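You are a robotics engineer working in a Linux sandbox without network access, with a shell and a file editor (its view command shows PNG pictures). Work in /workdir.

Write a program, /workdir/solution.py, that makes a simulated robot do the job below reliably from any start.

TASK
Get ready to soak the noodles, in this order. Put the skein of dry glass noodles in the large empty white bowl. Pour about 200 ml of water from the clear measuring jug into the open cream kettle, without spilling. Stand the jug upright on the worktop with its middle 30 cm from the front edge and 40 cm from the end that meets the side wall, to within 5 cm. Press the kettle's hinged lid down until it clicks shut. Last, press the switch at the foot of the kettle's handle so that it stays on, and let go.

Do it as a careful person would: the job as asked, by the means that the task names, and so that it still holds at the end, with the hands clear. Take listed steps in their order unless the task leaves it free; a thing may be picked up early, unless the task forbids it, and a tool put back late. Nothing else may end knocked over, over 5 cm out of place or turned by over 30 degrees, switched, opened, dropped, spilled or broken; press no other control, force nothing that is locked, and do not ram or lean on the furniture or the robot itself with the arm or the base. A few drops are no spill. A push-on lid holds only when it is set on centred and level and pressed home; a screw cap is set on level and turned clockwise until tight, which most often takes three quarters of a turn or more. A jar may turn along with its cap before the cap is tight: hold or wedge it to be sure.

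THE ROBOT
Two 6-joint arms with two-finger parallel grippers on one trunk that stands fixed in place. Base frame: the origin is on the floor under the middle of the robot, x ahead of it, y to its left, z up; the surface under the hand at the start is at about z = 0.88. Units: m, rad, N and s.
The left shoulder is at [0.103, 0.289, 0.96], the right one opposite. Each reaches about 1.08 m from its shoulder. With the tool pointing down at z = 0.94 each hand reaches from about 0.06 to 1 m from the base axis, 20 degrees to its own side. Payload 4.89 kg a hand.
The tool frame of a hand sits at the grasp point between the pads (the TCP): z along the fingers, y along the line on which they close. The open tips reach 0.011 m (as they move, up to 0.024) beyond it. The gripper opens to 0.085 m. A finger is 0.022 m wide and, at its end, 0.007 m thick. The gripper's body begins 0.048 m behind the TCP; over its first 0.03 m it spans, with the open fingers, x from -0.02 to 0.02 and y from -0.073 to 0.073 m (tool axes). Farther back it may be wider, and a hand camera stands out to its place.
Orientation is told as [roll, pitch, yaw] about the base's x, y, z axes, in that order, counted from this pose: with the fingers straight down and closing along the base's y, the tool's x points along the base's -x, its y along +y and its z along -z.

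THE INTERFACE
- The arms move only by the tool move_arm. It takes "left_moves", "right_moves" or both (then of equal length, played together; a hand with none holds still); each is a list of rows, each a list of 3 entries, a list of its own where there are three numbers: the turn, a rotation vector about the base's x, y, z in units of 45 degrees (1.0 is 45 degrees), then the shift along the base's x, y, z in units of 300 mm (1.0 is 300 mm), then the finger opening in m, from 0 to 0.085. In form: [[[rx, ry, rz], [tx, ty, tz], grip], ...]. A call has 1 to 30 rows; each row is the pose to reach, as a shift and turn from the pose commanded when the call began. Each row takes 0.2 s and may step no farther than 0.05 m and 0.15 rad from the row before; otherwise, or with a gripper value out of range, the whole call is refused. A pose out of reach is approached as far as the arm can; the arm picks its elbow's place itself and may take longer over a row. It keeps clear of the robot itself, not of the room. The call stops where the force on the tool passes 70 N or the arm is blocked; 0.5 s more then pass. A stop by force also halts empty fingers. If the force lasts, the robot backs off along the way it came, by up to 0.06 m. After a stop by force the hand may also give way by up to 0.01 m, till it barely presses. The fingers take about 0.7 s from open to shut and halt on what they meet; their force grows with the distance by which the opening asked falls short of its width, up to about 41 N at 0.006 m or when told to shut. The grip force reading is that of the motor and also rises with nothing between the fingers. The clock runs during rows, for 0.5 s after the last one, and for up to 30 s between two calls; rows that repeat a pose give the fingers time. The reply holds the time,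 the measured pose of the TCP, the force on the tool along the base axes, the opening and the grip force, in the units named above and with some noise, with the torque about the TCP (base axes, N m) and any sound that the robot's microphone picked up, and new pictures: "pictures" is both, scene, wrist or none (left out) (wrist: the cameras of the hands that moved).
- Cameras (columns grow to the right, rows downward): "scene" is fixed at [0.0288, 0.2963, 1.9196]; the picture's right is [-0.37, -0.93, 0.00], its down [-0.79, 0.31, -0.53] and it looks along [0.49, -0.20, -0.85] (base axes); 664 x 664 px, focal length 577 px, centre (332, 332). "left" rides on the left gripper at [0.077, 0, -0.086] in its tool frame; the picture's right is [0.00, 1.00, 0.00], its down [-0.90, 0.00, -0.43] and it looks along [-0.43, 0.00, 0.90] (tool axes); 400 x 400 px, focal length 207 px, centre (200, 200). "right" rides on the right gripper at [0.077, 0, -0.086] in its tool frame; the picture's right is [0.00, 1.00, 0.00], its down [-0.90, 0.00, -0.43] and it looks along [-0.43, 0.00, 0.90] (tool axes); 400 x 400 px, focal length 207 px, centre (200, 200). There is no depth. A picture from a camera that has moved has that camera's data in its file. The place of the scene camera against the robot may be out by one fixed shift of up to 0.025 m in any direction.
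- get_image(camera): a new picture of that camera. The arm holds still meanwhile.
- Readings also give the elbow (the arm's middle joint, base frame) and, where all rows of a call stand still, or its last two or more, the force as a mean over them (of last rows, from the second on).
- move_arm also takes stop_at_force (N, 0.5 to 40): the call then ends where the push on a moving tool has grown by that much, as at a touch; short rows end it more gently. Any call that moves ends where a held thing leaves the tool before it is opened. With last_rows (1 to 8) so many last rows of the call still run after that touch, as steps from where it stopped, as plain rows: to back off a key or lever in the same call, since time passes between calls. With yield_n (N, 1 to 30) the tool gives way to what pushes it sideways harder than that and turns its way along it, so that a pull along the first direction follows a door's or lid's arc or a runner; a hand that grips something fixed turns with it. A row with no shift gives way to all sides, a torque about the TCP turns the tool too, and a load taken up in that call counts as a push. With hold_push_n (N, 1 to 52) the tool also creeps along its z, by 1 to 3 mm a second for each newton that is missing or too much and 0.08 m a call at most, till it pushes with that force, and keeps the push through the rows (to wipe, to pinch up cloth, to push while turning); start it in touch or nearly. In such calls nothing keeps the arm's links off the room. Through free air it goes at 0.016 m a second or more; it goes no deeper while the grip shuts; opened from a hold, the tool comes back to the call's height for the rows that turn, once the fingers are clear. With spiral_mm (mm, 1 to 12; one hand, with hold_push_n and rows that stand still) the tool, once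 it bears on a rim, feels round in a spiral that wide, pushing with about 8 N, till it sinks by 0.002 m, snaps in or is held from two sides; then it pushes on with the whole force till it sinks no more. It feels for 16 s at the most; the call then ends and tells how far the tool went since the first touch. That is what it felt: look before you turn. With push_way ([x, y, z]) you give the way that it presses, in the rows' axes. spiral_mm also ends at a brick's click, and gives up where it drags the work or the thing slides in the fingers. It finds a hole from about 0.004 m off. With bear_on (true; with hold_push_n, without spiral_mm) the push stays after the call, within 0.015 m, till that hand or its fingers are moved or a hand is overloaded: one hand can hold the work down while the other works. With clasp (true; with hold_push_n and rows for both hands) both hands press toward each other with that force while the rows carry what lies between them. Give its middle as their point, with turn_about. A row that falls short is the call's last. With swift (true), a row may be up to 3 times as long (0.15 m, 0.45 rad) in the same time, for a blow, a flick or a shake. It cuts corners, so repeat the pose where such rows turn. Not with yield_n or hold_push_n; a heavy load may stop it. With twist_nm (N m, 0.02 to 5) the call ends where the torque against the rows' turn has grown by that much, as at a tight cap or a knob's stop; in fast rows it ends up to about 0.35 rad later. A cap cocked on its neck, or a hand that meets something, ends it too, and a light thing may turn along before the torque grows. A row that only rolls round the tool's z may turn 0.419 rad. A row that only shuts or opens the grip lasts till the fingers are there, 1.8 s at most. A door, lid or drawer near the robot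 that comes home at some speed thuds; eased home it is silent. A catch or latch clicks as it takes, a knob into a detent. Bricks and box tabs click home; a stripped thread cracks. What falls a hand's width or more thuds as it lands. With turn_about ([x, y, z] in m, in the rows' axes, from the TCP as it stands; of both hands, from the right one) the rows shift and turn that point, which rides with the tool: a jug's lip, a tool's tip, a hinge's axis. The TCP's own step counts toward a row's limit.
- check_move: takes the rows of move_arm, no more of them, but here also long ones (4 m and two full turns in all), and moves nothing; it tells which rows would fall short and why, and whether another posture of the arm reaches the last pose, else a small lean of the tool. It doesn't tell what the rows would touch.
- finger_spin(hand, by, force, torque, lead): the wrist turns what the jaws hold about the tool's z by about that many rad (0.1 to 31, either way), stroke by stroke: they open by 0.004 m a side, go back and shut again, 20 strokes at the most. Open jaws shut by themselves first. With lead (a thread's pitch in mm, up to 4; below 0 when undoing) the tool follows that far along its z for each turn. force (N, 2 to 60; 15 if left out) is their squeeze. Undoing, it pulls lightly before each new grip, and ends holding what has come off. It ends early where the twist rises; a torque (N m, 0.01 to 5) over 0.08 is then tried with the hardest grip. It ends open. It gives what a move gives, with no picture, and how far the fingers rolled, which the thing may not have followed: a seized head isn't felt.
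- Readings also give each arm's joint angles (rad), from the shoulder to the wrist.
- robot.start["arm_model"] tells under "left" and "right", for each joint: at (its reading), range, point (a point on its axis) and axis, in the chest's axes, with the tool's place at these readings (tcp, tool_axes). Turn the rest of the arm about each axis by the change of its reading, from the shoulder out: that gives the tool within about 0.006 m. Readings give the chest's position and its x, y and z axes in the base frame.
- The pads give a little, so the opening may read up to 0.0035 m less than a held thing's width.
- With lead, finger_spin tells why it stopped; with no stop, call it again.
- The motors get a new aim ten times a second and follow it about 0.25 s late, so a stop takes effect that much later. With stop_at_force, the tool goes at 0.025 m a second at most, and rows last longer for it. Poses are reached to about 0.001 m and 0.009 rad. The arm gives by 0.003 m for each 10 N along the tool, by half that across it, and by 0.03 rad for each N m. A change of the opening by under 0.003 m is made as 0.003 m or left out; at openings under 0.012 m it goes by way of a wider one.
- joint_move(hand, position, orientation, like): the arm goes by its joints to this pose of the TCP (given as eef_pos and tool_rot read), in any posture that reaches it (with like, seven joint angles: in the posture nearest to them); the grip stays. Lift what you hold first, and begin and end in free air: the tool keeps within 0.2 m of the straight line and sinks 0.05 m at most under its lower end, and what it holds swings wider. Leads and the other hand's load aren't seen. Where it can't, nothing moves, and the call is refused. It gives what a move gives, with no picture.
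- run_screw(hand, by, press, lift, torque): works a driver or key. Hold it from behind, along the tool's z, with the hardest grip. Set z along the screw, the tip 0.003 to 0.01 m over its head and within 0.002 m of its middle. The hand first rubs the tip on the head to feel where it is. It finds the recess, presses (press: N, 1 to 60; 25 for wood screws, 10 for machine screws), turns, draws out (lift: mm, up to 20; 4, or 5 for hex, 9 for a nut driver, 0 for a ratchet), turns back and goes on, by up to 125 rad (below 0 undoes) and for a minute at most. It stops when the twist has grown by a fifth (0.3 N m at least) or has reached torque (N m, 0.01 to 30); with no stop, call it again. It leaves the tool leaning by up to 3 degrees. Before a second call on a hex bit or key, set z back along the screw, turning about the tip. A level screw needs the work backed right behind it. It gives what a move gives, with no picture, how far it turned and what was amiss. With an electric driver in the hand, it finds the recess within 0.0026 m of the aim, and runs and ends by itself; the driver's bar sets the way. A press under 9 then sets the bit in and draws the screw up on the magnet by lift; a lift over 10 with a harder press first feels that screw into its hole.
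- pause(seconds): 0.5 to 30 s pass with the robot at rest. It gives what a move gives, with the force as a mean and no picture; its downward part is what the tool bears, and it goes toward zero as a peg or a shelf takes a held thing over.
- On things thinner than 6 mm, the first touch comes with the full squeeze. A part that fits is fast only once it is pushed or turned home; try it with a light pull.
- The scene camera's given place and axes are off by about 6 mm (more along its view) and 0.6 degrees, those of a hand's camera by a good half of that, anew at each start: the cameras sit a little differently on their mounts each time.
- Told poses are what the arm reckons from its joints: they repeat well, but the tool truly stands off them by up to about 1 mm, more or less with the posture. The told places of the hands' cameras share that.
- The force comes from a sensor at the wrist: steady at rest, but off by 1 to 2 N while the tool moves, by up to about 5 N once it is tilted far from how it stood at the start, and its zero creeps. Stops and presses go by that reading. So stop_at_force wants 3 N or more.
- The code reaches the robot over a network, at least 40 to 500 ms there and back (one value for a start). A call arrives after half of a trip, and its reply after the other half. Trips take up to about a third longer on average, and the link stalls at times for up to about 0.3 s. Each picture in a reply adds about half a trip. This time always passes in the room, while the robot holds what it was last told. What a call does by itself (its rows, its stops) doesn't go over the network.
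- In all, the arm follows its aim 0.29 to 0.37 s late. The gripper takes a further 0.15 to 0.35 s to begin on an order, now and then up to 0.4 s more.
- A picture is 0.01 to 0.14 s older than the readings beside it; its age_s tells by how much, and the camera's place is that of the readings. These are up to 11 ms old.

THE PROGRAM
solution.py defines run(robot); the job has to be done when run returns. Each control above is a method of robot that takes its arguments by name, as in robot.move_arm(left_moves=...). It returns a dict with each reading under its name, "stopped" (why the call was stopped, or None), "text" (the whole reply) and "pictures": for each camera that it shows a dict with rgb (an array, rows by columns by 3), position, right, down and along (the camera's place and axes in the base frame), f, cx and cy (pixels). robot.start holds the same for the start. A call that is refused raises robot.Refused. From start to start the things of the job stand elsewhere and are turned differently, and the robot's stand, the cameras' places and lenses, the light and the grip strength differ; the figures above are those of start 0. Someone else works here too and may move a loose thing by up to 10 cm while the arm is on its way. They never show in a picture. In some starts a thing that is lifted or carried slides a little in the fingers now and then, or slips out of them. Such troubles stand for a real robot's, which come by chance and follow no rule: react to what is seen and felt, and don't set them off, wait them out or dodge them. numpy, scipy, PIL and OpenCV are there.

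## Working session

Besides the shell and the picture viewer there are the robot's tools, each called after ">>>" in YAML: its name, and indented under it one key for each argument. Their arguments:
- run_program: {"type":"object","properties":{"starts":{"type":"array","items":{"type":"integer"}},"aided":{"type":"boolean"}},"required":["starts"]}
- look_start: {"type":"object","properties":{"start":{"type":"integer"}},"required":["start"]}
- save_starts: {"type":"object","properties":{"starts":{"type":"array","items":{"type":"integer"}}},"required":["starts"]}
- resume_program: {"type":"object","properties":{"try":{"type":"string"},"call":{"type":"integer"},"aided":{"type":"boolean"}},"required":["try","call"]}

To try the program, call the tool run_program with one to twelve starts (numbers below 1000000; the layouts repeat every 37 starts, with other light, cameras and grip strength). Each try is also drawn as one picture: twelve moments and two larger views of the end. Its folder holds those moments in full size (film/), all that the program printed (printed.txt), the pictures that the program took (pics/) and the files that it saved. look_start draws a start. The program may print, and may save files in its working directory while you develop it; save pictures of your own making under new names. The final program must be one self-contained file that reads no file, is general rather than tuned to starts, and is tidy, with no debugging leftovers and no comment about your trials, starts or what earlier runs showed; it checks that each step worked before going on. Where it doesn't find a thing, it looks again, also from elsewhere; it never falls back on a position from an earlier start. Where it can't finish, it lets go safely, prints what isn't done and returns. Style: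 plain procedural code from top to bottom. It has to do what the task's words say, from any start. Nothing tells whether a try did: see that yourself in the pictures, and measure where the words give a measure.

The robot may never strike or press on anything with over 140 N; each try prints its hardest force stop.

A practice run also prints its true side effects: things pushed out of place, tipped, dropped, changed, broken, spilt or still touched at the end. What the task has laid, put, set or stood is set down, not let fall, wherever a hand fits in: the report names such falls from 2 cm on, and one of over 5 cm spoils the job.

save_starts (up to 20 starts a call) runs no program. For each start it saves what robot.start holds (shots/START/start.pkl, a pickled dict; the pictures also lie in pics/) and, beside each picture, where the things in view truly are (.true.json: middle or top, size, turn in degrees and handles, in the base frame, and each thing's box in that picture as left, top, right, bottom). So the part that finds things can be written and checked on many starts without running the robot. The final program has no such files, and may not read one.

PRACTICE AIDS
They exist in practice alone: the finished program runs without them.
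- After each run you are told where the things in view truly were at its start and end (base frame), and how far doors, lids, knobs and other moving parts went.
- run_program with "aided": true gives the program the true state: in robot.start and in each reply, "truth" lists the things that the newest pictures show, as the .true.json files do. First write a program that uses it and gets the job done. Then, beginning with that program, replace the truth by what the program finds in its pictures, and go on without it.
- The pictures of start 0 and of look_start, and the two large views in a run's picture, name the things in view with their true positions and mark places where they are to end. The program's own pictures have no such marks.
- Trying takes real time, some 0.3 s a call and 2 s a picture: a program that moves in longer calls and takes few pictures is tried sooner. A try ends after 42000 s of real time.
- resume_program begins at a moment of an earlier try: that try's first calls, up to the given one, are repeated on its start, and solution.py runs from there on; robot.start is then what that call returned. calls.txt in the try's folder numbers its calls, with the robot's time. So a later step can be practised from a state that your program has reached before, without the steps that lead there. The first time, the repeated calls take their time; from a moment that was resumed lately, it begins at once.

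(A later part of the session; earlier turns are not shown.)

```bash
cd /workdir; cat src/dev_log.py src/b_truth.py src/c_job0.py
```

```text
import pickle
DEV = {"n": 0}
def log(bot, hand):
    r = bot["reply"]
    extra = [l[:110] for l in r["text"].split("\n") if not l.startswith(("clock", "left_", "right_", "chest", "pictures", "left joints", "right joints"))]
    print("  t=%.1f" % r["clock"], hand[0], r[hand + "_eef_pos"], r[hand + "_tool_rot"], "F", r[hand + "_force"], "T", r[hand + "_ft_torque"], "w", r[hand + "_grip_width"], r[hand + "_finger_force"], "!! %s" % extra if extra else "")
def record(bot, reply, camera, tag):
    DEV["n"] += 1
    truth = {x["name"]: x for x in reply.get("truth") or []}
    DEV.setdefault("truth", {}).update(truth)
    DEV["last"] = truth
    pic = dict(reply["pictures"][camera]); rgb = pic.pop("rgb")
    name = "v%02d_%s" % (DEV["n"], tag)
    cv2.imwrite(name + ".png", rgb[..., ::-1])
    pickle.dump(dict(pic=pic, truth=truth, camera=camera, read={k: v for k, v in bot["reply"].items() if k not in ("pictures", "truth", "arm_model")}), open(name + ".pkl", "wb"))
    print(" pic", name, {k[:7]: (v.get("centre"), v.get("yaw"), v.get("tilt")) for k, v in truth.items() if k[:3] in ("ske", "soa", "mea")})

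def picture(bot, camera, tag="pic"):
    reply = bot["robot"].get_image(camera=camera)
    record(bot, reply, camera, tag)
    return reply["pictures"][camera]

def find_corner(pictures):
    k = find_kettle(pictures, None)
    return {"place": np.array([k["place"][0] - 0.664, k["place"][1] + 0.253]), "yaw": 0.0}

def find_skein(pictures, near=None, height=0.0):
    t = DEV["truth"]["skein of dry glass noodles"]
    return {"place": np.array(t["centre"][:2]), "yaw": t["yaw"]}

def find_bowl(pictures, near=None):
    return {"place": np.array(DEV["truth"]["soaking bowl"]["centre"][:2]), "yaw": 0.0}

def find_jug(pictures, near=None):
    t = DEV["truth"]["measuring jug"]
    return {"place": np.array(t["centre"][:2]) - 0.0145 * along(t["yaw"])[:2], "yaw": t["yaw"]}

def find_kettle(pictures, near=None):
    t = DEV["truth"]["kettle"]
    return {"place": np.array(t["centre"][:2]) - 0.0315 * along(t["yaw"])[:2], "yaw": t["yaw"]}

# ---------------------------------------------------------------- planning

def gap_to_cone(points, place, foot, rim, height, hollow=False):
    """Distance from points to an upright tapered vessel."""
    out = np.hypot(points[:, 0] - place[0], points[:, 1] - place[1])
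    level = points[:, 2] - TOP
    share = ((out - foot) * (rim - foot) + level * height) / ((rim - foot) ** 2 + height ** 2)
    share = np.clip(share, 0.0, 1.0)
    gap = np.hypot(out - foot - share * (rim - foot), level - share * height)
    inside = out < foot + share * (rim - foot)
    return gap if hollow else np.where(inside, np.where(level > height, level - height, -gap), gap)


def wall_gap(room, points):
    return (at(room["corner"]["place"]) - points) @ along(room["corner"]["yaw"] + 90.0)


def room_to_spare(bot, hand, point, axes, room, in_bowl=False):
    """The least of the margins to the arm's limits, the wall, the jug and the bowl at a pose."""
    spare, forearm_end, wrist = posture(bot, hand, point, axes)
    balls, radii = point + HAND_BALLS[:, :3] @ axes.T, HAND_BALLS[:, 3]
    jug, bowl = room["jug"], room["bowl"]
    handle = at(jug["place"]) + 0.085 * along(jug["yaw"])
    spout = at(jug["place"]) - 0.045 * along(jug["yaw"])
    gaps = [gap_to_cone(balls, jug["place"], JUG_FOOT, JUG_RIM, JUG_HEIGHT),
            gap_to_cone(balls, handle, 0.018, 0.018, JUG_HEIGHT),
            gap_to_cone(balls, spout, 0.005, 0.028, JUG_HEIGHT),
            gap_to_cone(balls, bowl["place"], BOWL_FOOT, BOWL_RADIUS, BOWL_HEIGHT, in_bowl),
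            wall_gap(room, balls)]
    return min((np.min(gaps, axis=0) - radii)[2 if in_bowl else 0:].min(), spare / 2,
               wall_gap(room, forearm_end) - 0.07, (WRIST_TURN - abs(wrist)) / 500)


def plan_pick(bot, hand, room):
    """Tool axes for taking the skein across its width, leaning only where that makes room."""
    point = at(room["skein"]["place"], 0.024)
    best = None
    for flip in (0, 180):
        for lean in (0, -12, 12, -24, 24):
            for tilt in (0, -8, 8, -16, 16):
                axes = aim(room["skein"]["yaw"] + flip, 90 + lean) @ turn([1, 0, 0], tilt)
                spare = min(room_to_spare(bot, hand, point - back * axes[:, 2], axes, room)
                            for back in (0.0, 0.05, 0.12))
                wrist = posture(bot, hand, point, axes)[2]
                merit = min(spare, 0.025) - 0.0003 * abs(lean) - 0.0007 * abs(tilt) - 0.00002 * abs(wrist)
                if best is None or merit > best[0]:
                    best = merit, spare, axes
    return best


def plan_drop(bot, hand, room, held):
    """Tool axes for laying the skein in the bowl; held are the axes with which it was taken."""
    point = at(room["bowl"]["place"], 0.05)
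    outward = along(bearing_of(point - arm_base(bot, hand)) - 90.0)
    best = None
    for lean in (0, 12, 24):
        for spin in range(-180, 180, 15):
            axes = turn(outward, lean) @ turn(UP, spin) @ held
            spare = min(room_to_spare(bot, hand, point + UP * lift, axes, room, True) for lift in (0.0, 0.13))
            wrist = posture(bot, hand, point, axes)[2]
            merit = min(spare, 0.012) - 0.0003 * lean - 0.00002 * abs(wrist)
            if best is None or merit > best[0]:
                best = merit, spare, axes
    return best


# ---------------------------------------------------------------- the steps

def survey(bot, room):
    for hand in ("left", "right"):
        record(bot, bot["robot"].start, hand, "start")
    park(bot, "right")
    pictures = []
    for y in (0.30, 0.0):
        go(bot, "left", [0.47, y, 1.27], aim(0))
        pictures.append(picture(bot, "left", "survey"))
    picture(bot, "scene", "scene")
    room["corner"] = find_corner(pictures)
    room["skein"], room["bowl"], room["jug"] = find_skein(pictures), find_bowl(pictures), find_jug(pictures)
    room["kettle"] = find_kettle(pictures)


def noodles_into_bowl(bot, room):
    far = {h: max(apart(arm_base(bot, h), room[n]["place"]) for n in ("skein", "bowl")) for h in ("left", "right")}
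    hand = min(far, key=far.get)
    if hand == "right":
        park(bot, "left")
    _, spare, axes = plan_pick(bot, hand, room)
    print("pick", hand, far, spare, axes[:, 2])
    bot["grip"][hand] = 0.085
    point = at(room["skein"]["place"], 0.024)
    go(bot, hand, point - 0.19 * axes[:, 2], axes)
    room["skein"] = find_skein([picture(bot, hand, "skeinhigh")])
    for _ in range(3):
        _, spare, axes = plan_pick(bot, hand, room)
        point = at(room["skein"]["place"], 0.024)
        if apart(point - 0.19 * axes[:, 2], pose(bot, hand)[0]) > 0.01:
            rise(bot, hand, 0.2)
            go(bot, hand, point - 0.19 * axes[:, 2], axes)
        go(bot, hand, point - 0.08 * axes[:, 2], axes)
        old, room["skein"] = room["skein"], find_skein([picture(bot, hand, "skeinlow")])
        if apart(old["place"], room["skein"]["place"]) < 0.004:
            break
    bot["grip"][hand] = 0.076
    go(bot, hand, point - 0.045 * axes[:, 2], axes)
    move(bot, hand, point, axes, stop_at_force=6)
    picture(bot, hand, "skeindown")
    set_grip(bot, hand, 0.051)
    go(bot, hand, point - 0.05 * axes[:, 2], axes, step=0.02)
    picture(bot, hand, "skeinheld")
    go(bot, hand, point - 0.19 * axes[:, 2], axes, step=0.02)
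    for _ in range(2):
        _, spare, drop = plan_drop(bot, hand, room, axes)
        print("drop", spare, drop[:, 2])
        go(bot, hand, at(room["bowl"]["place"], 0.2), drop, step=0.025)
        old, room["bowl"] = room["bowl"], find_bowl([picture(bot, hand, "bowlhigh")])
        if apart(old["place"], room["bowl"]["place"]) < 0.004:
            break
    go(bot, hand, at(room["bowl"]["place"], 0.115), drop, step=0.02)
    picture(bot, hand, "bowllow")
    move(bot, hand, at(room["bowl"]["place"], 0.045), drop, stop_at_force=3)
    set_grip(bot, hand, 0.068)
    rise(bot, hand, 0.2)
    picture(bot, hand, "inbowl")
    if hand == "right":
        park(bot, "right")


def kettle_view(bot, kettle, back, side, height, pitch):
    camera = at(kettle["place"], height) + np.array([-back, side, 0])
    axes = aim(bearing_of(at(kettle["place"]) - camera), pitch)
    go(bot, "left", camera - axes @ CAMERA_IN_TOOL, axes)
    return picture(bot, "left", "kettle")


def jug_view(bot, jug):
    bot["grip"]["left"] = 0.085
    rise(bot, "left", 0.28)
    go(bot, "left", at(jug["place"], 0.29) + 0.03 * along(0), aim(0))
    return picture(bot, "left", "jugtop")


def level_view(bot, jug, tag):
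    axes = aim(jug["yaw"] - 90, 62)
    camera = at(jug["place"], 0.2) - 0.17 * along(jug["yaw"] - 90) + 0.02 * along(jug["yaw"])
    bot["grip"]["left"] = 0.085
    go(bot, "left", camera - axes @ CAMERA_IN_TOOL, axes)
    picture(bot, "left", tag)
    axes = aim(jug["yaw"] - 90, 40)
    camera = at(jug["place"], 0.10) - 0.215 * along(jug["yaw"] - 90) + 0.02 * along(jug["yaw"])
    go(bot, "left", camera - axes @ CAMERA_IN_TOOL, axes)
    picture(bot, "left", tag + "low")


def goal_place(room):
    corner = room["corner"]
    return (at(corner["place"]) + GOAL_FROM_FRONT * along(corner["yaw"]) - GOAL_FROM_WALL * along(corner["yaw"] + 90))[:2]


def turn_jug(bot, room):
    jug = room["jug"]
    goal = goal_place(room)
    spots = [np.array([x, y]) for x in np.arange(0.54, goal[0] + 0.011, 0.01) for y in np.arange(0.10, 0.26, 0.01)]
    spots += [np.array([x, y]) for x in (0.50, 0.52) for y in np.arange(0.10, 0.26, 0.01)]
    spot = min(spots, key=lambda s: 0.1 * apart(s, jug["place"]) + 3 * max(0, 0.075 - apart(s + [0, 0.007], goal)) + 5 * max(0, 0.24 - apart(s, room["bowl"]["place"])) + 0.5 * max(0, 0.54 - s[0]))
    print("spot", spot)
    def tool(place, yaw, flip):
        return at(place, 0.115) + 0.092 * along(yaw), aim(yaw + flip)
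    best = None
    for flip in (0, 180):
        for spin in (wrap(90 - jug["yaw"]), wrap(90 - jug["yaw"]) - 360 * np.sign(wrap(90 - jug["yaw"]))):
            first = wrap(jug["yaw"] + flip - arm_bearing(bot, "left", *tool(jug["place"], jug["yaw"], flip)))
            last = first + spin + arm_bearing(bot, "left", *tool(jug["place"], jug["yaw"], flip)) - arm_bearing(bot, "left", *tool(spot, 90, flip))
            cost = abs(spin) + 60 * (flip > 0) + 1000 * (max(abs(first), abs(last)) > WRIST_TURN)
            if best is None or cost < best[0]:
                best = cost, flip, spin
    _, flip, spin = best
    print("turn", best)
    point, axes = tool(jug["place"], jug["yaw"], flip)
    bot["grip"]["left"] = 0.06
    go(bot, "left", point + UP * 0.11, axes)
    old, jug = jug, find_jug([picture(bot, "left", "jughandle")])
    room["jug"] = jug
    if apart(old["place"], jug["place"]) > 0.004:
        return turn_jug(bot, room)
    go(bot, "left", point + UP * 0.055, axes)
    move(bot, "left", point, axes, stop_at_force=5)
    set_grip(bot, "left", 0)
    count = int(max(abs(spin) / 4, apart(spot, jug["place"]) / 0.008, 4) * 1.3)
    poses = []
    for s in (1 - np.cos(np.pi * np.arange(count + 1) / count)) / 2:
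        p, a = tool(jug["place"] + s * (spot - jug["place"]), jug["yaw"] + s * spin, flip)
        poses.append((p + UP * 0.003, a))
    follow(bot, "left", poses + [tool(spot, 90, flip)])
    set_grip(bot, "left", 0.06)
    rise(bot, "left", 0.225)
    room["jug"] = find_jug([picture(bot, "left", "jugturned")])


GRIP_AXES = aim(-90, 30)
GRIP_POINT = np.array([JUG_BAR, 0, 0.085]) - 0.011 * GRIP_AXES[:, 2]


def holding(origin, axes):
    return origin + axes @ GRIP_POINT, axes @ GRIP_AXES


def take_jug(bot, room):
    jug = room["jug"]
    point, axes = holding(at(jug["place"]), turn(UP, jug["yaw"]))
    out = along(jug["yaw"])
    bot["grip"]["left"] = 0.032
    go(bot, "left", point - 0.07 * axes[:, 2] + 0.012 * out + 0.01 * UP, axes)
    go(bot, "left", point - 0.05 * axes[:, 2] + 0.004 * out, axes)
    tare = weigh(bot)
    picture(bot, "left", "jugside")
    move(bot, "left", point + 0.004 * out, axes, stop_at_force=6)
    bot["grip"]["left"] = 0.022
    move(bot, "left", point, axes)
    set_grip(bot, "left", 0)
    picture(bot, "left", "juggripped")
    go(bot, "left", point + UP * 0.03, axes, step=0.008, gentle=True)
    weight = weigh(bot) - tare
    picture(bot, "left", "juglifted")
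    print("WATER", (weight / 9.81 - JUG_KG) * 1000)
    return (weight / 9.81 - JUG_KG) * 1000, tare, weight


def pouring(place, heading, tilt):
    axes = turn(UP, heading + 180) @ turn([0, 1, 0], -tilt)
    height = np.interp(tilt, [0, 30, 40, 50, 60, 70, 80], [0.16, 0.095, 0.075, 0.058, 0.044, 0.033, 0.027])
    lip = at(place, KETTLE_RIM + height) - 0.015 * along(heading)
    return holding(lip - axes @ JUG_LIP, axes)


def pour(bot, room, water, tare, weight):
    kettle = room["kettle"]
    heading = kettle["yaw"] - 3
    first = np.interp(-water, -np.array(KEEPS_ML), KEEPS_TILT)
    last = np.interp(POUR_ML - water, -np.array(KEEPS_ML), KEEPS_TILT)
    ready = first - 12
    print("tilts", ready, first, last)
    near = kettle["place"] + np.array([-0.22, -0.14])
    go(bot, "left", at(pose(bot, "left")[0], 0.30), step=0.015, gentle=True)
    go(bot, "left", *pouring(near, heading, 0), step=0.015, swing=2.5, gentle=True)
    picture(bot, "left", "carry")
    way = [pouring(near + s * np.array([0.02, 0.10]), heading, s * ready) for s in (1 - np.cos(np.pi * np.arange(1, 31) / 30)) / 2]
    follow(bot, "left", way)
    go(bot, "left", *pouring(kettle["place"], heading, ready), step=0.012, gentle=True)
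    before = weigh(bot)
    picture(bot, "left", "ready")
    picture(bot, "scene", "readyscene")
    follow(bot, "left", [pouring(kettle["place"], heading, t) for t in np.linspace(ready, last, int((last - ready) / 0.45) + 1)[1:]])
    bot["reply"] = bot["robot"].pause(seconds=4)
    picture(bot, "scene", "pourscene")
    follow(bot, "left", [pouring(kettle["place"], heading, t) for t in np.linspace(last, ready, int((last - ready) / 1.2) + 1)[1:]])
    after = weigh(bot)
    picture(bot, "left", "poured")
    go(bot, "left", *way[-1], step=0.015, gentle=True)
    follow(bot, "left", way[::-1] + [pouring(near, heading, 0)])
    goal = goal_place(room)
    point, axes = holding(at(goal) - 0.007 * along(90), turn(UP, 90))
    go(bot, "left", at(point, 0.30), axes, step=0.02, swing=3, gentle=True)
    go(bot, "left", point + UP * 0.03, axes, step=0.02, gentle=True)
    left = weigh(bot)
    picture(bot, "left", "jugback")
    move(bot, "left", point - UP * 0.008, axes, stop_at_force=4)
    set_grip(bot, "left", 0.022)
    bot["grip"]["left"] = 0.03
    shift(bot, "left", 0.004 * along(90))
    shift(bot, "left", -0.05 * axes[:, 2] + 0.003 * along(90), step=0.012)
    tare2 = weigh(bot)
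    print("RESULT water %.0f last %.1f poured tilted %.0f upright %.0f rest %.0f" % (water, last, (before - after) / 0.00981, (weight - left + tare2) / 0.00981, ((left - tare2) / 9.81 - JUG_KG) * 1000))
    shift(bot, "left", -0.05 * axes[:, 2] + 0.01 * along(90))
    room["jug"] = find_jug([picture(bot, "left", "released")])
    level_view(bot, room["jug"], "levelafter")
    rise(bot, "left", 0.28)
    jug_view(bot, room["jug"])


def press(bot, depth):
    """Push straight down, harder by steps, until there is a click."""
    floor = pose(bot, "left")[0] - UP * depth
    bot["heard"] = ""
    for force in (4, 6, 8, 10, 12):
        arrived = move(bot, "left", floor, step=0.002, stop_at_force=force)
        if "click" in bot["heard"] or arrived:
            break
    return "click" in bot["heard"]


def shut_lid(bot, room):
    kettle = room["kettle"]
    frame = turn(UP, kettle["yaw"])
    axes = aim(kettle["yaw"] + 90, 40)
    def tool(angle, out, above):
        tip = at(kettle["place"]) + frame @ (LID_HINGE + turn([0, 1, 0], angle) @ np.array([-out, 0, above]))
        return tip - 0.018 * axes[:, 2]
    bot["grip"]["left"] = 0.0
    start = tool(LID_OPEN, 0.105, 0.05)
    go(bot, "left", start - 0.14 * along(kettle["yaw"] + 90), axes)
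    go(bot, "left", start, axes)
    follow(bot, "left", [(tool(a, 0.105, 0.02), axes) for a in np.arange(LID_OPEN + 12, 35, -3)], stop_at_force=8)
    go(bot, "left", tool(0, 0.0745, 0.065), axes)
    picture(bot, "left", "lidfell")
    print("LID", press(bot, 0.05))
    shift(bot, "left", UP * 0.04)
    bot["grip"]["left"] = 0.085
    kettle_view(bot, kettle, 0.27, -0.10, 0.30, 60)


def switch_on(bot, room):
    kettle = room["kettle"]
    paddle = at(kettle["place"], SWITCH_HEIGHT) + SWITCH_RADIUS * along(kettle["yaw"] + SWITCH_BEARING)
    axes = aim(kettle["yaw"] + 100, 55)
    bot["grip"]["left"] = 0.0
    above = paddle + UP * 0.03 - FINGERTIP * axes[:, 2]
    go(bot, "left", above - 0.07 * axes[:, 2], axes)
    picture(bot, "left", "switchoff")
    go(bot, "left", above, axes, step=0.015)
    print("SWITCH", press(bot, 0.05))
    move(bot, "left", above, axes)
    go(bot, "left", above - 0.07 * axes[:, 2], axes)
    picture(bot, "left", "switchon")
    park(bot, "left")


def run(robot):
    bot = {"robot": robot, "reply": robot.start, "grip": {"left": 0.085, "right": 0.085}, "heard": ""}
    room = {}
    try:
        survey(bot, room)
        noodles_into_bowl(bot, room)
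        rise(bot, "left", 0.28)
        bot["grip"]["left"] = 0.085
        kettle_view(bot, room["kettle"], 0.27, -0.10, 0.30, 60)
        kettle_view(bot, room["kettle"], 0.25, 0.02, 0.40, 68)
        go(bot, "left", [0.6, 0.25, 1.2], aim(0))
        room["jug"] = find_jug([jug_view(bot, room["jug"])])
        turn_jug(bot, room)
        level_view(bot, room["jug"], "levelbefore")
        room["jug"] = find_jug([])
        pour(bot, room, *take_jug(bot, room))
        shut_lid(bot, room)
        switch_on(bot, room)
    except NotDone as trouble:
        print("Not done:", trouble)
```

```bash
cd /workdir; ls runs/010_start3 runs/010_start36; cat dev/show.py dev/rect.py; cat dev/lib0.py | head -80
```

```text
runs/010_start3:
calls.txt
film
film.png
pics
printed.txt
solution.py
v01_start.pkl
v01_start.png
v02_start.pkl
v02_start.png
v03_survey.pkl
v03_survey.png
v04_survey.pkl
v04_survey.png
v05_scene.pkl
v05_scene.png
v06_skeinhigh.pkl
v06_skeinhigh.png
v07_skeinlow.pkl
v07_skeinlow.png
v08_skeindown.pkl
v08_skeindown.png
v09_skeinheld.pkl
v09_skeinheld.png
v10_bowlhigh.pkl
v10_bowlhigh.png
v11_bowllow.pkl
v11_bowllow.png
v12_inbowl.pkl
v12_inbowl.png
v13_kettle.pkl
v13_kettle.png
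v14_kettle.pkl
v14_kettle.png
v15_jugtop.pkl
v15_jugtop.png
v16_jughandle.pkl
v16_jughandle.png
v17_jugturned.pkl
v17_jugturned.png
v18_levelbefore.pkl
v18_levelbefore.png
v19_levelbeforelow.pkl
v19_levelbeforelow.png
v20_jugside.pkl
v20_jugside.png
v21_juggripped.pkl
v21_juggripped.png
v22_juglifted.pkl
v22_juglifted.png
v23_carry.pkl
v23_carry.png
v24_ready.pkl
v24_ready.png
v25_readyscene.pkl
v25_readyscene.png
v26_pourscene.pkl
v26_pourscene.png
v27_poured.pkl
v27_poured.png
v28_jugback.pkl
v28_jugback.png
v29_released.pkl
v29_released.png
v30_levelafter.pkl
v30_levelafter.png
v31_levelafterlow.pkl
v31_levelafterlow.png
v32_jugtop.pkl
v32_jugtop.png

runs/010_start36:
calls.txt
film
film.png
pics
printed.txt
solution.py
v01_start.pkl
v01_start.png
v02_start.pkl
v02_start.png
v03_survey.pkl
v03_survey.png
v04_survey.pkl
v04_survey.png
v05_scene.pkl
v05_scene.png
v06_skeinhigh.pkl
v06_skeinhigh.png
v07_skeinlow.pkl
v07_skeinlow.png
v08_skeindown.pkl
v08_skeindown.png
v09_skeinheld.pkl
v09_skeinheld.png
v10_bowlhigh.pkl
v10_bowlhigh.png
v11_bowllow.pkl
v11_bowllow.png
v12_inbowl.pkl
v12_inbowl.png
v13_kettle.pkl
v13_kettle.png
v14_kettle.pkl
v14_kettle.png
v15_jugtop.pkl
v15_jugtop.png
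v16_jughandle.pkl
v16_jughandle.png
v17_jugturned.pkl
v17_jugturned.png
v18_levelbefore.pkl
v18_levelbefore.png
v19_levelbeforelow.pkl
v19_levelbeforelow.png
v20_jugside.pkl
v20_jugside.png
v21_juggripped.pkl
v21_juggripped.png
v22_juglifted.pkl
v22_juglifted.png
v23_carry.pkl
v23_carry.png
v24_ready.pkl
v24_ready.png
v25_readyscene.pkl
v25_readyscene.png
v26_pourscene.pkl
v26_pourscene.png
v27_poured.pkl
v27_poured.png
v28_jugback.pkl
v28_jugback.png
v29_released.pkl
v29_released.png
v30_levelafter.pkl
v30_levelafter.png
v31_levelafterlow.pkl
v31_levelafterlow.png
v32_jugtop.pkl
v32_jugtop.png
v33_lidfell.pkl
v33_lidfell.png
v34_kettle.pkl
v34_kettle.png
v35_switchoff.pkl
v35_switchoff.png
v36_switchon.pkl
v36_switchon.png
import sys,pickle,numpy as np,cv2,glob
from PIL import Image
def grid(ims,cols,out,size=None):
    if size: ims=[cv2.resize(i,(size,int(size*i.shape[0]/i.shape[1])),interpolation=cv2.INTER_CUBIC if size>i.shape[1] else cv2.INTER_AREA) for i in ims]
    while len(ims)%cols: ims.append(np.zeros_like(ims[0]))
    Image.fromarray(np.vstack([np.hstack(ims[i:i+cols]) for i in range(0,len(ims),cols)])).save(out)
if __name__=='__main__':
    cols=int(sys.argv[1]); size=int(sys.argv[2])
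    ims=[pickle.load(open(f,'rb'))['pic']['rgb'] if f.endswith('pkl') else np.array(Image.open(f).convert('RGB')) for f in sys.argv[3:]]
    grid(ims,cols,'dev/v.png',size)
import sys,pickle,numpy as np,cv2
sys.path.insert(0,'dev')
from show import grid
def project(pic,P):
    d=np.asarray(P)-pic['position']; z=d@pic['along']
    return np.stack([pic['cx']+pic['f']*(d@pic['right'])/z, pic['cy']+pic['f']*(d@pic['down'])/z],-1)
def rect(pic,o,a,b,ra,rb,res=0.0003,gridstep=0.01,gain=1.0):
    u=np.arange(ra[0],ra[1],res); v=np.arange(rb[1],rb[0],-res)
    P=np.asarray(o)+u[None,:,None]*np.asarray(a)+v[:,None,None]*np.asarray(b)
    uv=project(pic,P).astype(np.float32)-0.5
    im=cv2.remap(pic['rgb'],uv[...,0],uv[...,1],cv2.INTER_CUBIC)
    if gain!=1: im=np.clip((im.astype(float)-im.mean())*gain+140,0,255).astype(np.uint8)
    for x in np.arange(np.ceil(ra[0]/gridstep),ra[1]/gridstep):
        for y in np.arange(np.ceil(rb[0]/gridstep),rb[1]/gridstep):
            c=(int(round((x*gridstep-ra[0])/res)),int(round((rb[1]-y*gridstep)/res)))
            cv2.circle(im,c,2 if (x%5==0 and y%5==0) else 1,(255,0,0) if (x%5==0 or y%5==0) else (0,0,255),-1)
    for x in np.arange(np.ceil(ra[0]/0.05),ra[1]/0.05): cv2.putText(im,'%.2f'%(x*0.05),(int((x*0.05-ra[0])/res)-15,12),0,0.4,(255,255,0),1)
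    for y in np.arange(np.ceil(rb[0]/0.05),rb[1]/0.05): cv2.putText(im,'%.2f'%(y*0.05),(0,int((rb[1]-y*0.05)/res)+4),0,0.4,(255,255,0),1)
    return im
def L(f): return pickle.load(open(f,'rb'))['pic']
if __name__=='__main__':
    d='runs/004_start4/'
    yaw=np.radians(84); a=np.array([np.cos(yaw),np.sin(yaw),0]); n=np.array([np.sin(yaw),-np.cos(yaw),0]); z=np.array([0,0,1.])
    o=np.array([0.519,0.095,0.88])
    ims=[rect(L(d+f+'.pkl'),o,a,z,(-0.11,0.11),(-0.02,0.18),gain=1.6) for f in ('j2','j3','j4')]
    ims.append(rect(L(d+'jtop.pkl'),o+z*0.143,a,-n,(-0.11,0.11),(-0.1,0.1),gain=2))
    grid(ims,2,'dev/v.png')
import numpy as np, cv2, pickle, os
from scipy.spatial.transform import Rotation as Rot
DOWN = np.diag([-1.0, 1.0, -1.0])
S = {}
def rv(v): return Rot.from_rotvec(np.asarray(v, float)).as_matrix()
def Rz(a): return rv([0,0,a])
def Ry(a): return rv([0,a,0])
def Rx(a): return rv([a,0,0])
rad = np.radians
def toolR(az, pitch, roll=0.0):
    """tool points at azimuth az, pitch below horizontal (90 = straight down); degrees"""
    return Rz(rad(az)) @ Ry(rad(pitch-90)) @ DOWN @ Rz(rad(roll))
def init(robot):
    S['robot']=robot; S['r']=robot.start; S['n']=0
    S['grip']={h:min(0.085,robot.start[h+'_grip_width']) for h in ('left','right')}
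    for h in S['grip']:
        if robot.start[h+'_finger_force']>8: S['grip'][h]=0.0
def pose(h='left'):
    r=S['r']
    return np.array(r[h+'_eef_pos']), Rot.from_euler('xyz', r[h+'_tool_rot']).as_matrix() @ DOWN
def show(r,h='left',tag=''):
    print(tag,'t=%.1f'%r['clock'],'p',r[h+'_eef_pos'],'rot',r[h+'_tool_rot'],'F',r[h+'_force'],'T',r[h+'_ft_torque'],'w',r[h+'_grip_width'],'ff',r[h+'_finger_force'],*(('MF',r[h+'_mean force']) if h+'_mean force' in r else ('q',np.round(r[h+'_joint angles'],2).tolist())),'STOP' if r['stopped'] else '')
    extra=[l for l in r['text'].split('\n') if not any(l.startswith(k) for k in ('clock','left_','right_','chest','pictures','left joints','right joints'))]
    if extra: print('    ',extra)
def path(h, poses, grip=None, **kw):
    if grip is not None: S['grip'][h]=grip
    kw.setdefault('pictures','none')
    for k in range(0,len(poses),30):
        p0,R0=pose(h)
        rows=[[list(Rot.from_matrix(R@R0.T).as_rotvec()/(np.pi/4)), list((p-p0)/0.3), S['grip'][h]] for p,R in poses[k:k+30]]
        S['r']=S['robot'].move_arm(**{h+'_moves':rows},**kw)
        if S['r']['stopped']: break
    return S['r']
def line(p0,R0,p,R,step=0.04,turn=0.12):
    w=Rot.from_matrix(R@R0.T).as_rotvec(); p=np.asarray(p,float)
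    n=int(max(1,np.ceil(np.linalg.norm(p-p0)/step),np.ceil(np.linalg.norm(w)/turn)))
    return [(p0+(p-p0)*i/n, rv(w*i/n)@R0) for i in range(1,n+1)]
def goto(h,p,R=None,grip=None,step=0.04,turn=0.12,**kw):
    p0,R0=pose(h)
    if R is None: R=R0
    return path(h,line(p0,R0,p,R,step,turn),grip,**kw)
def setgrip(h,g,n=2):
    S['grip'][h]=g
    S['r']=S['robot'].move_arm(**{h+'_moves':[[[0,0,0],[0,0,0],g]]*n},pictures='none')
    return S['r']
def snap(cam,name=None):
    r=S['robot'].get_image(camera=cam)
    pic=r['pictures'][cam]
    if name: pickle.dump(dict(pic=pic,truth=r.get('truth'),read={k:v for k,v in S['r'].items() if k not in('pictures','truth')}),open(name+'.pkl','wb'))
    return pic
def truth(r=None):
    t=(r or S['robot'].start)['truth']
    if isinstance(t,dict): t=t.get('things',t)
    return {x['name']:x for x in t}
CAM=np.array([0.077,0,-0.086])
def camgoto(h,c,R,**kw): return goto(h,np.asarray(c)-R@CAM,R,**kw)

def tr(name='measuring jug',save=None,cam='scene'):
    r=S['robot'].get_image(camera=cam)
    if save: pickle.dump(dict(pic=r['pictures'][cam],truth=r.get('truth')),open(save+'.pkl','wb'))
    x=truth(r).get(name)
    print('      TRUE',{k:v for k,v in x.items() if k not in('box','name','size')} if x else None)
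    return x
def wait(t):
    S['r']=S['robot'].pause(seconds=t); return S['r']
LIP=np.array([-0.072,0,0.141])
def jugpose(k,saz,th,back,h):
    Rj=Rz(rad(saz+180))@Ry(-rad(th))
    s=np.array([np.cos(rad(saz)),np.sin(rad(saz)),0])
    lip=np.array([k[0],k[1],1.092+h])-back*s
    return lip-Rj@LIP,Rj
def mf(t=2):
    return np.array(wait(t)['left_mean force'])
```

```bash
cd /workdir; d=runs/010_start36; python3 dev/show.py 4 400 $d/v0{1,2,3,4,6,7,8,9}_*.png $d/v1{0,1,2,3,4,5,6,7}_*.png; cp dev/v.png dev/v1.png;  python3 dev/show.py 4 400 $d/v1{8,9}_*.png $d/v2{0,1,2,3,4,7,8,9}_*.png $d/v3{0,1,2,3,4,6}_*.png
```

```text
(no output)
```

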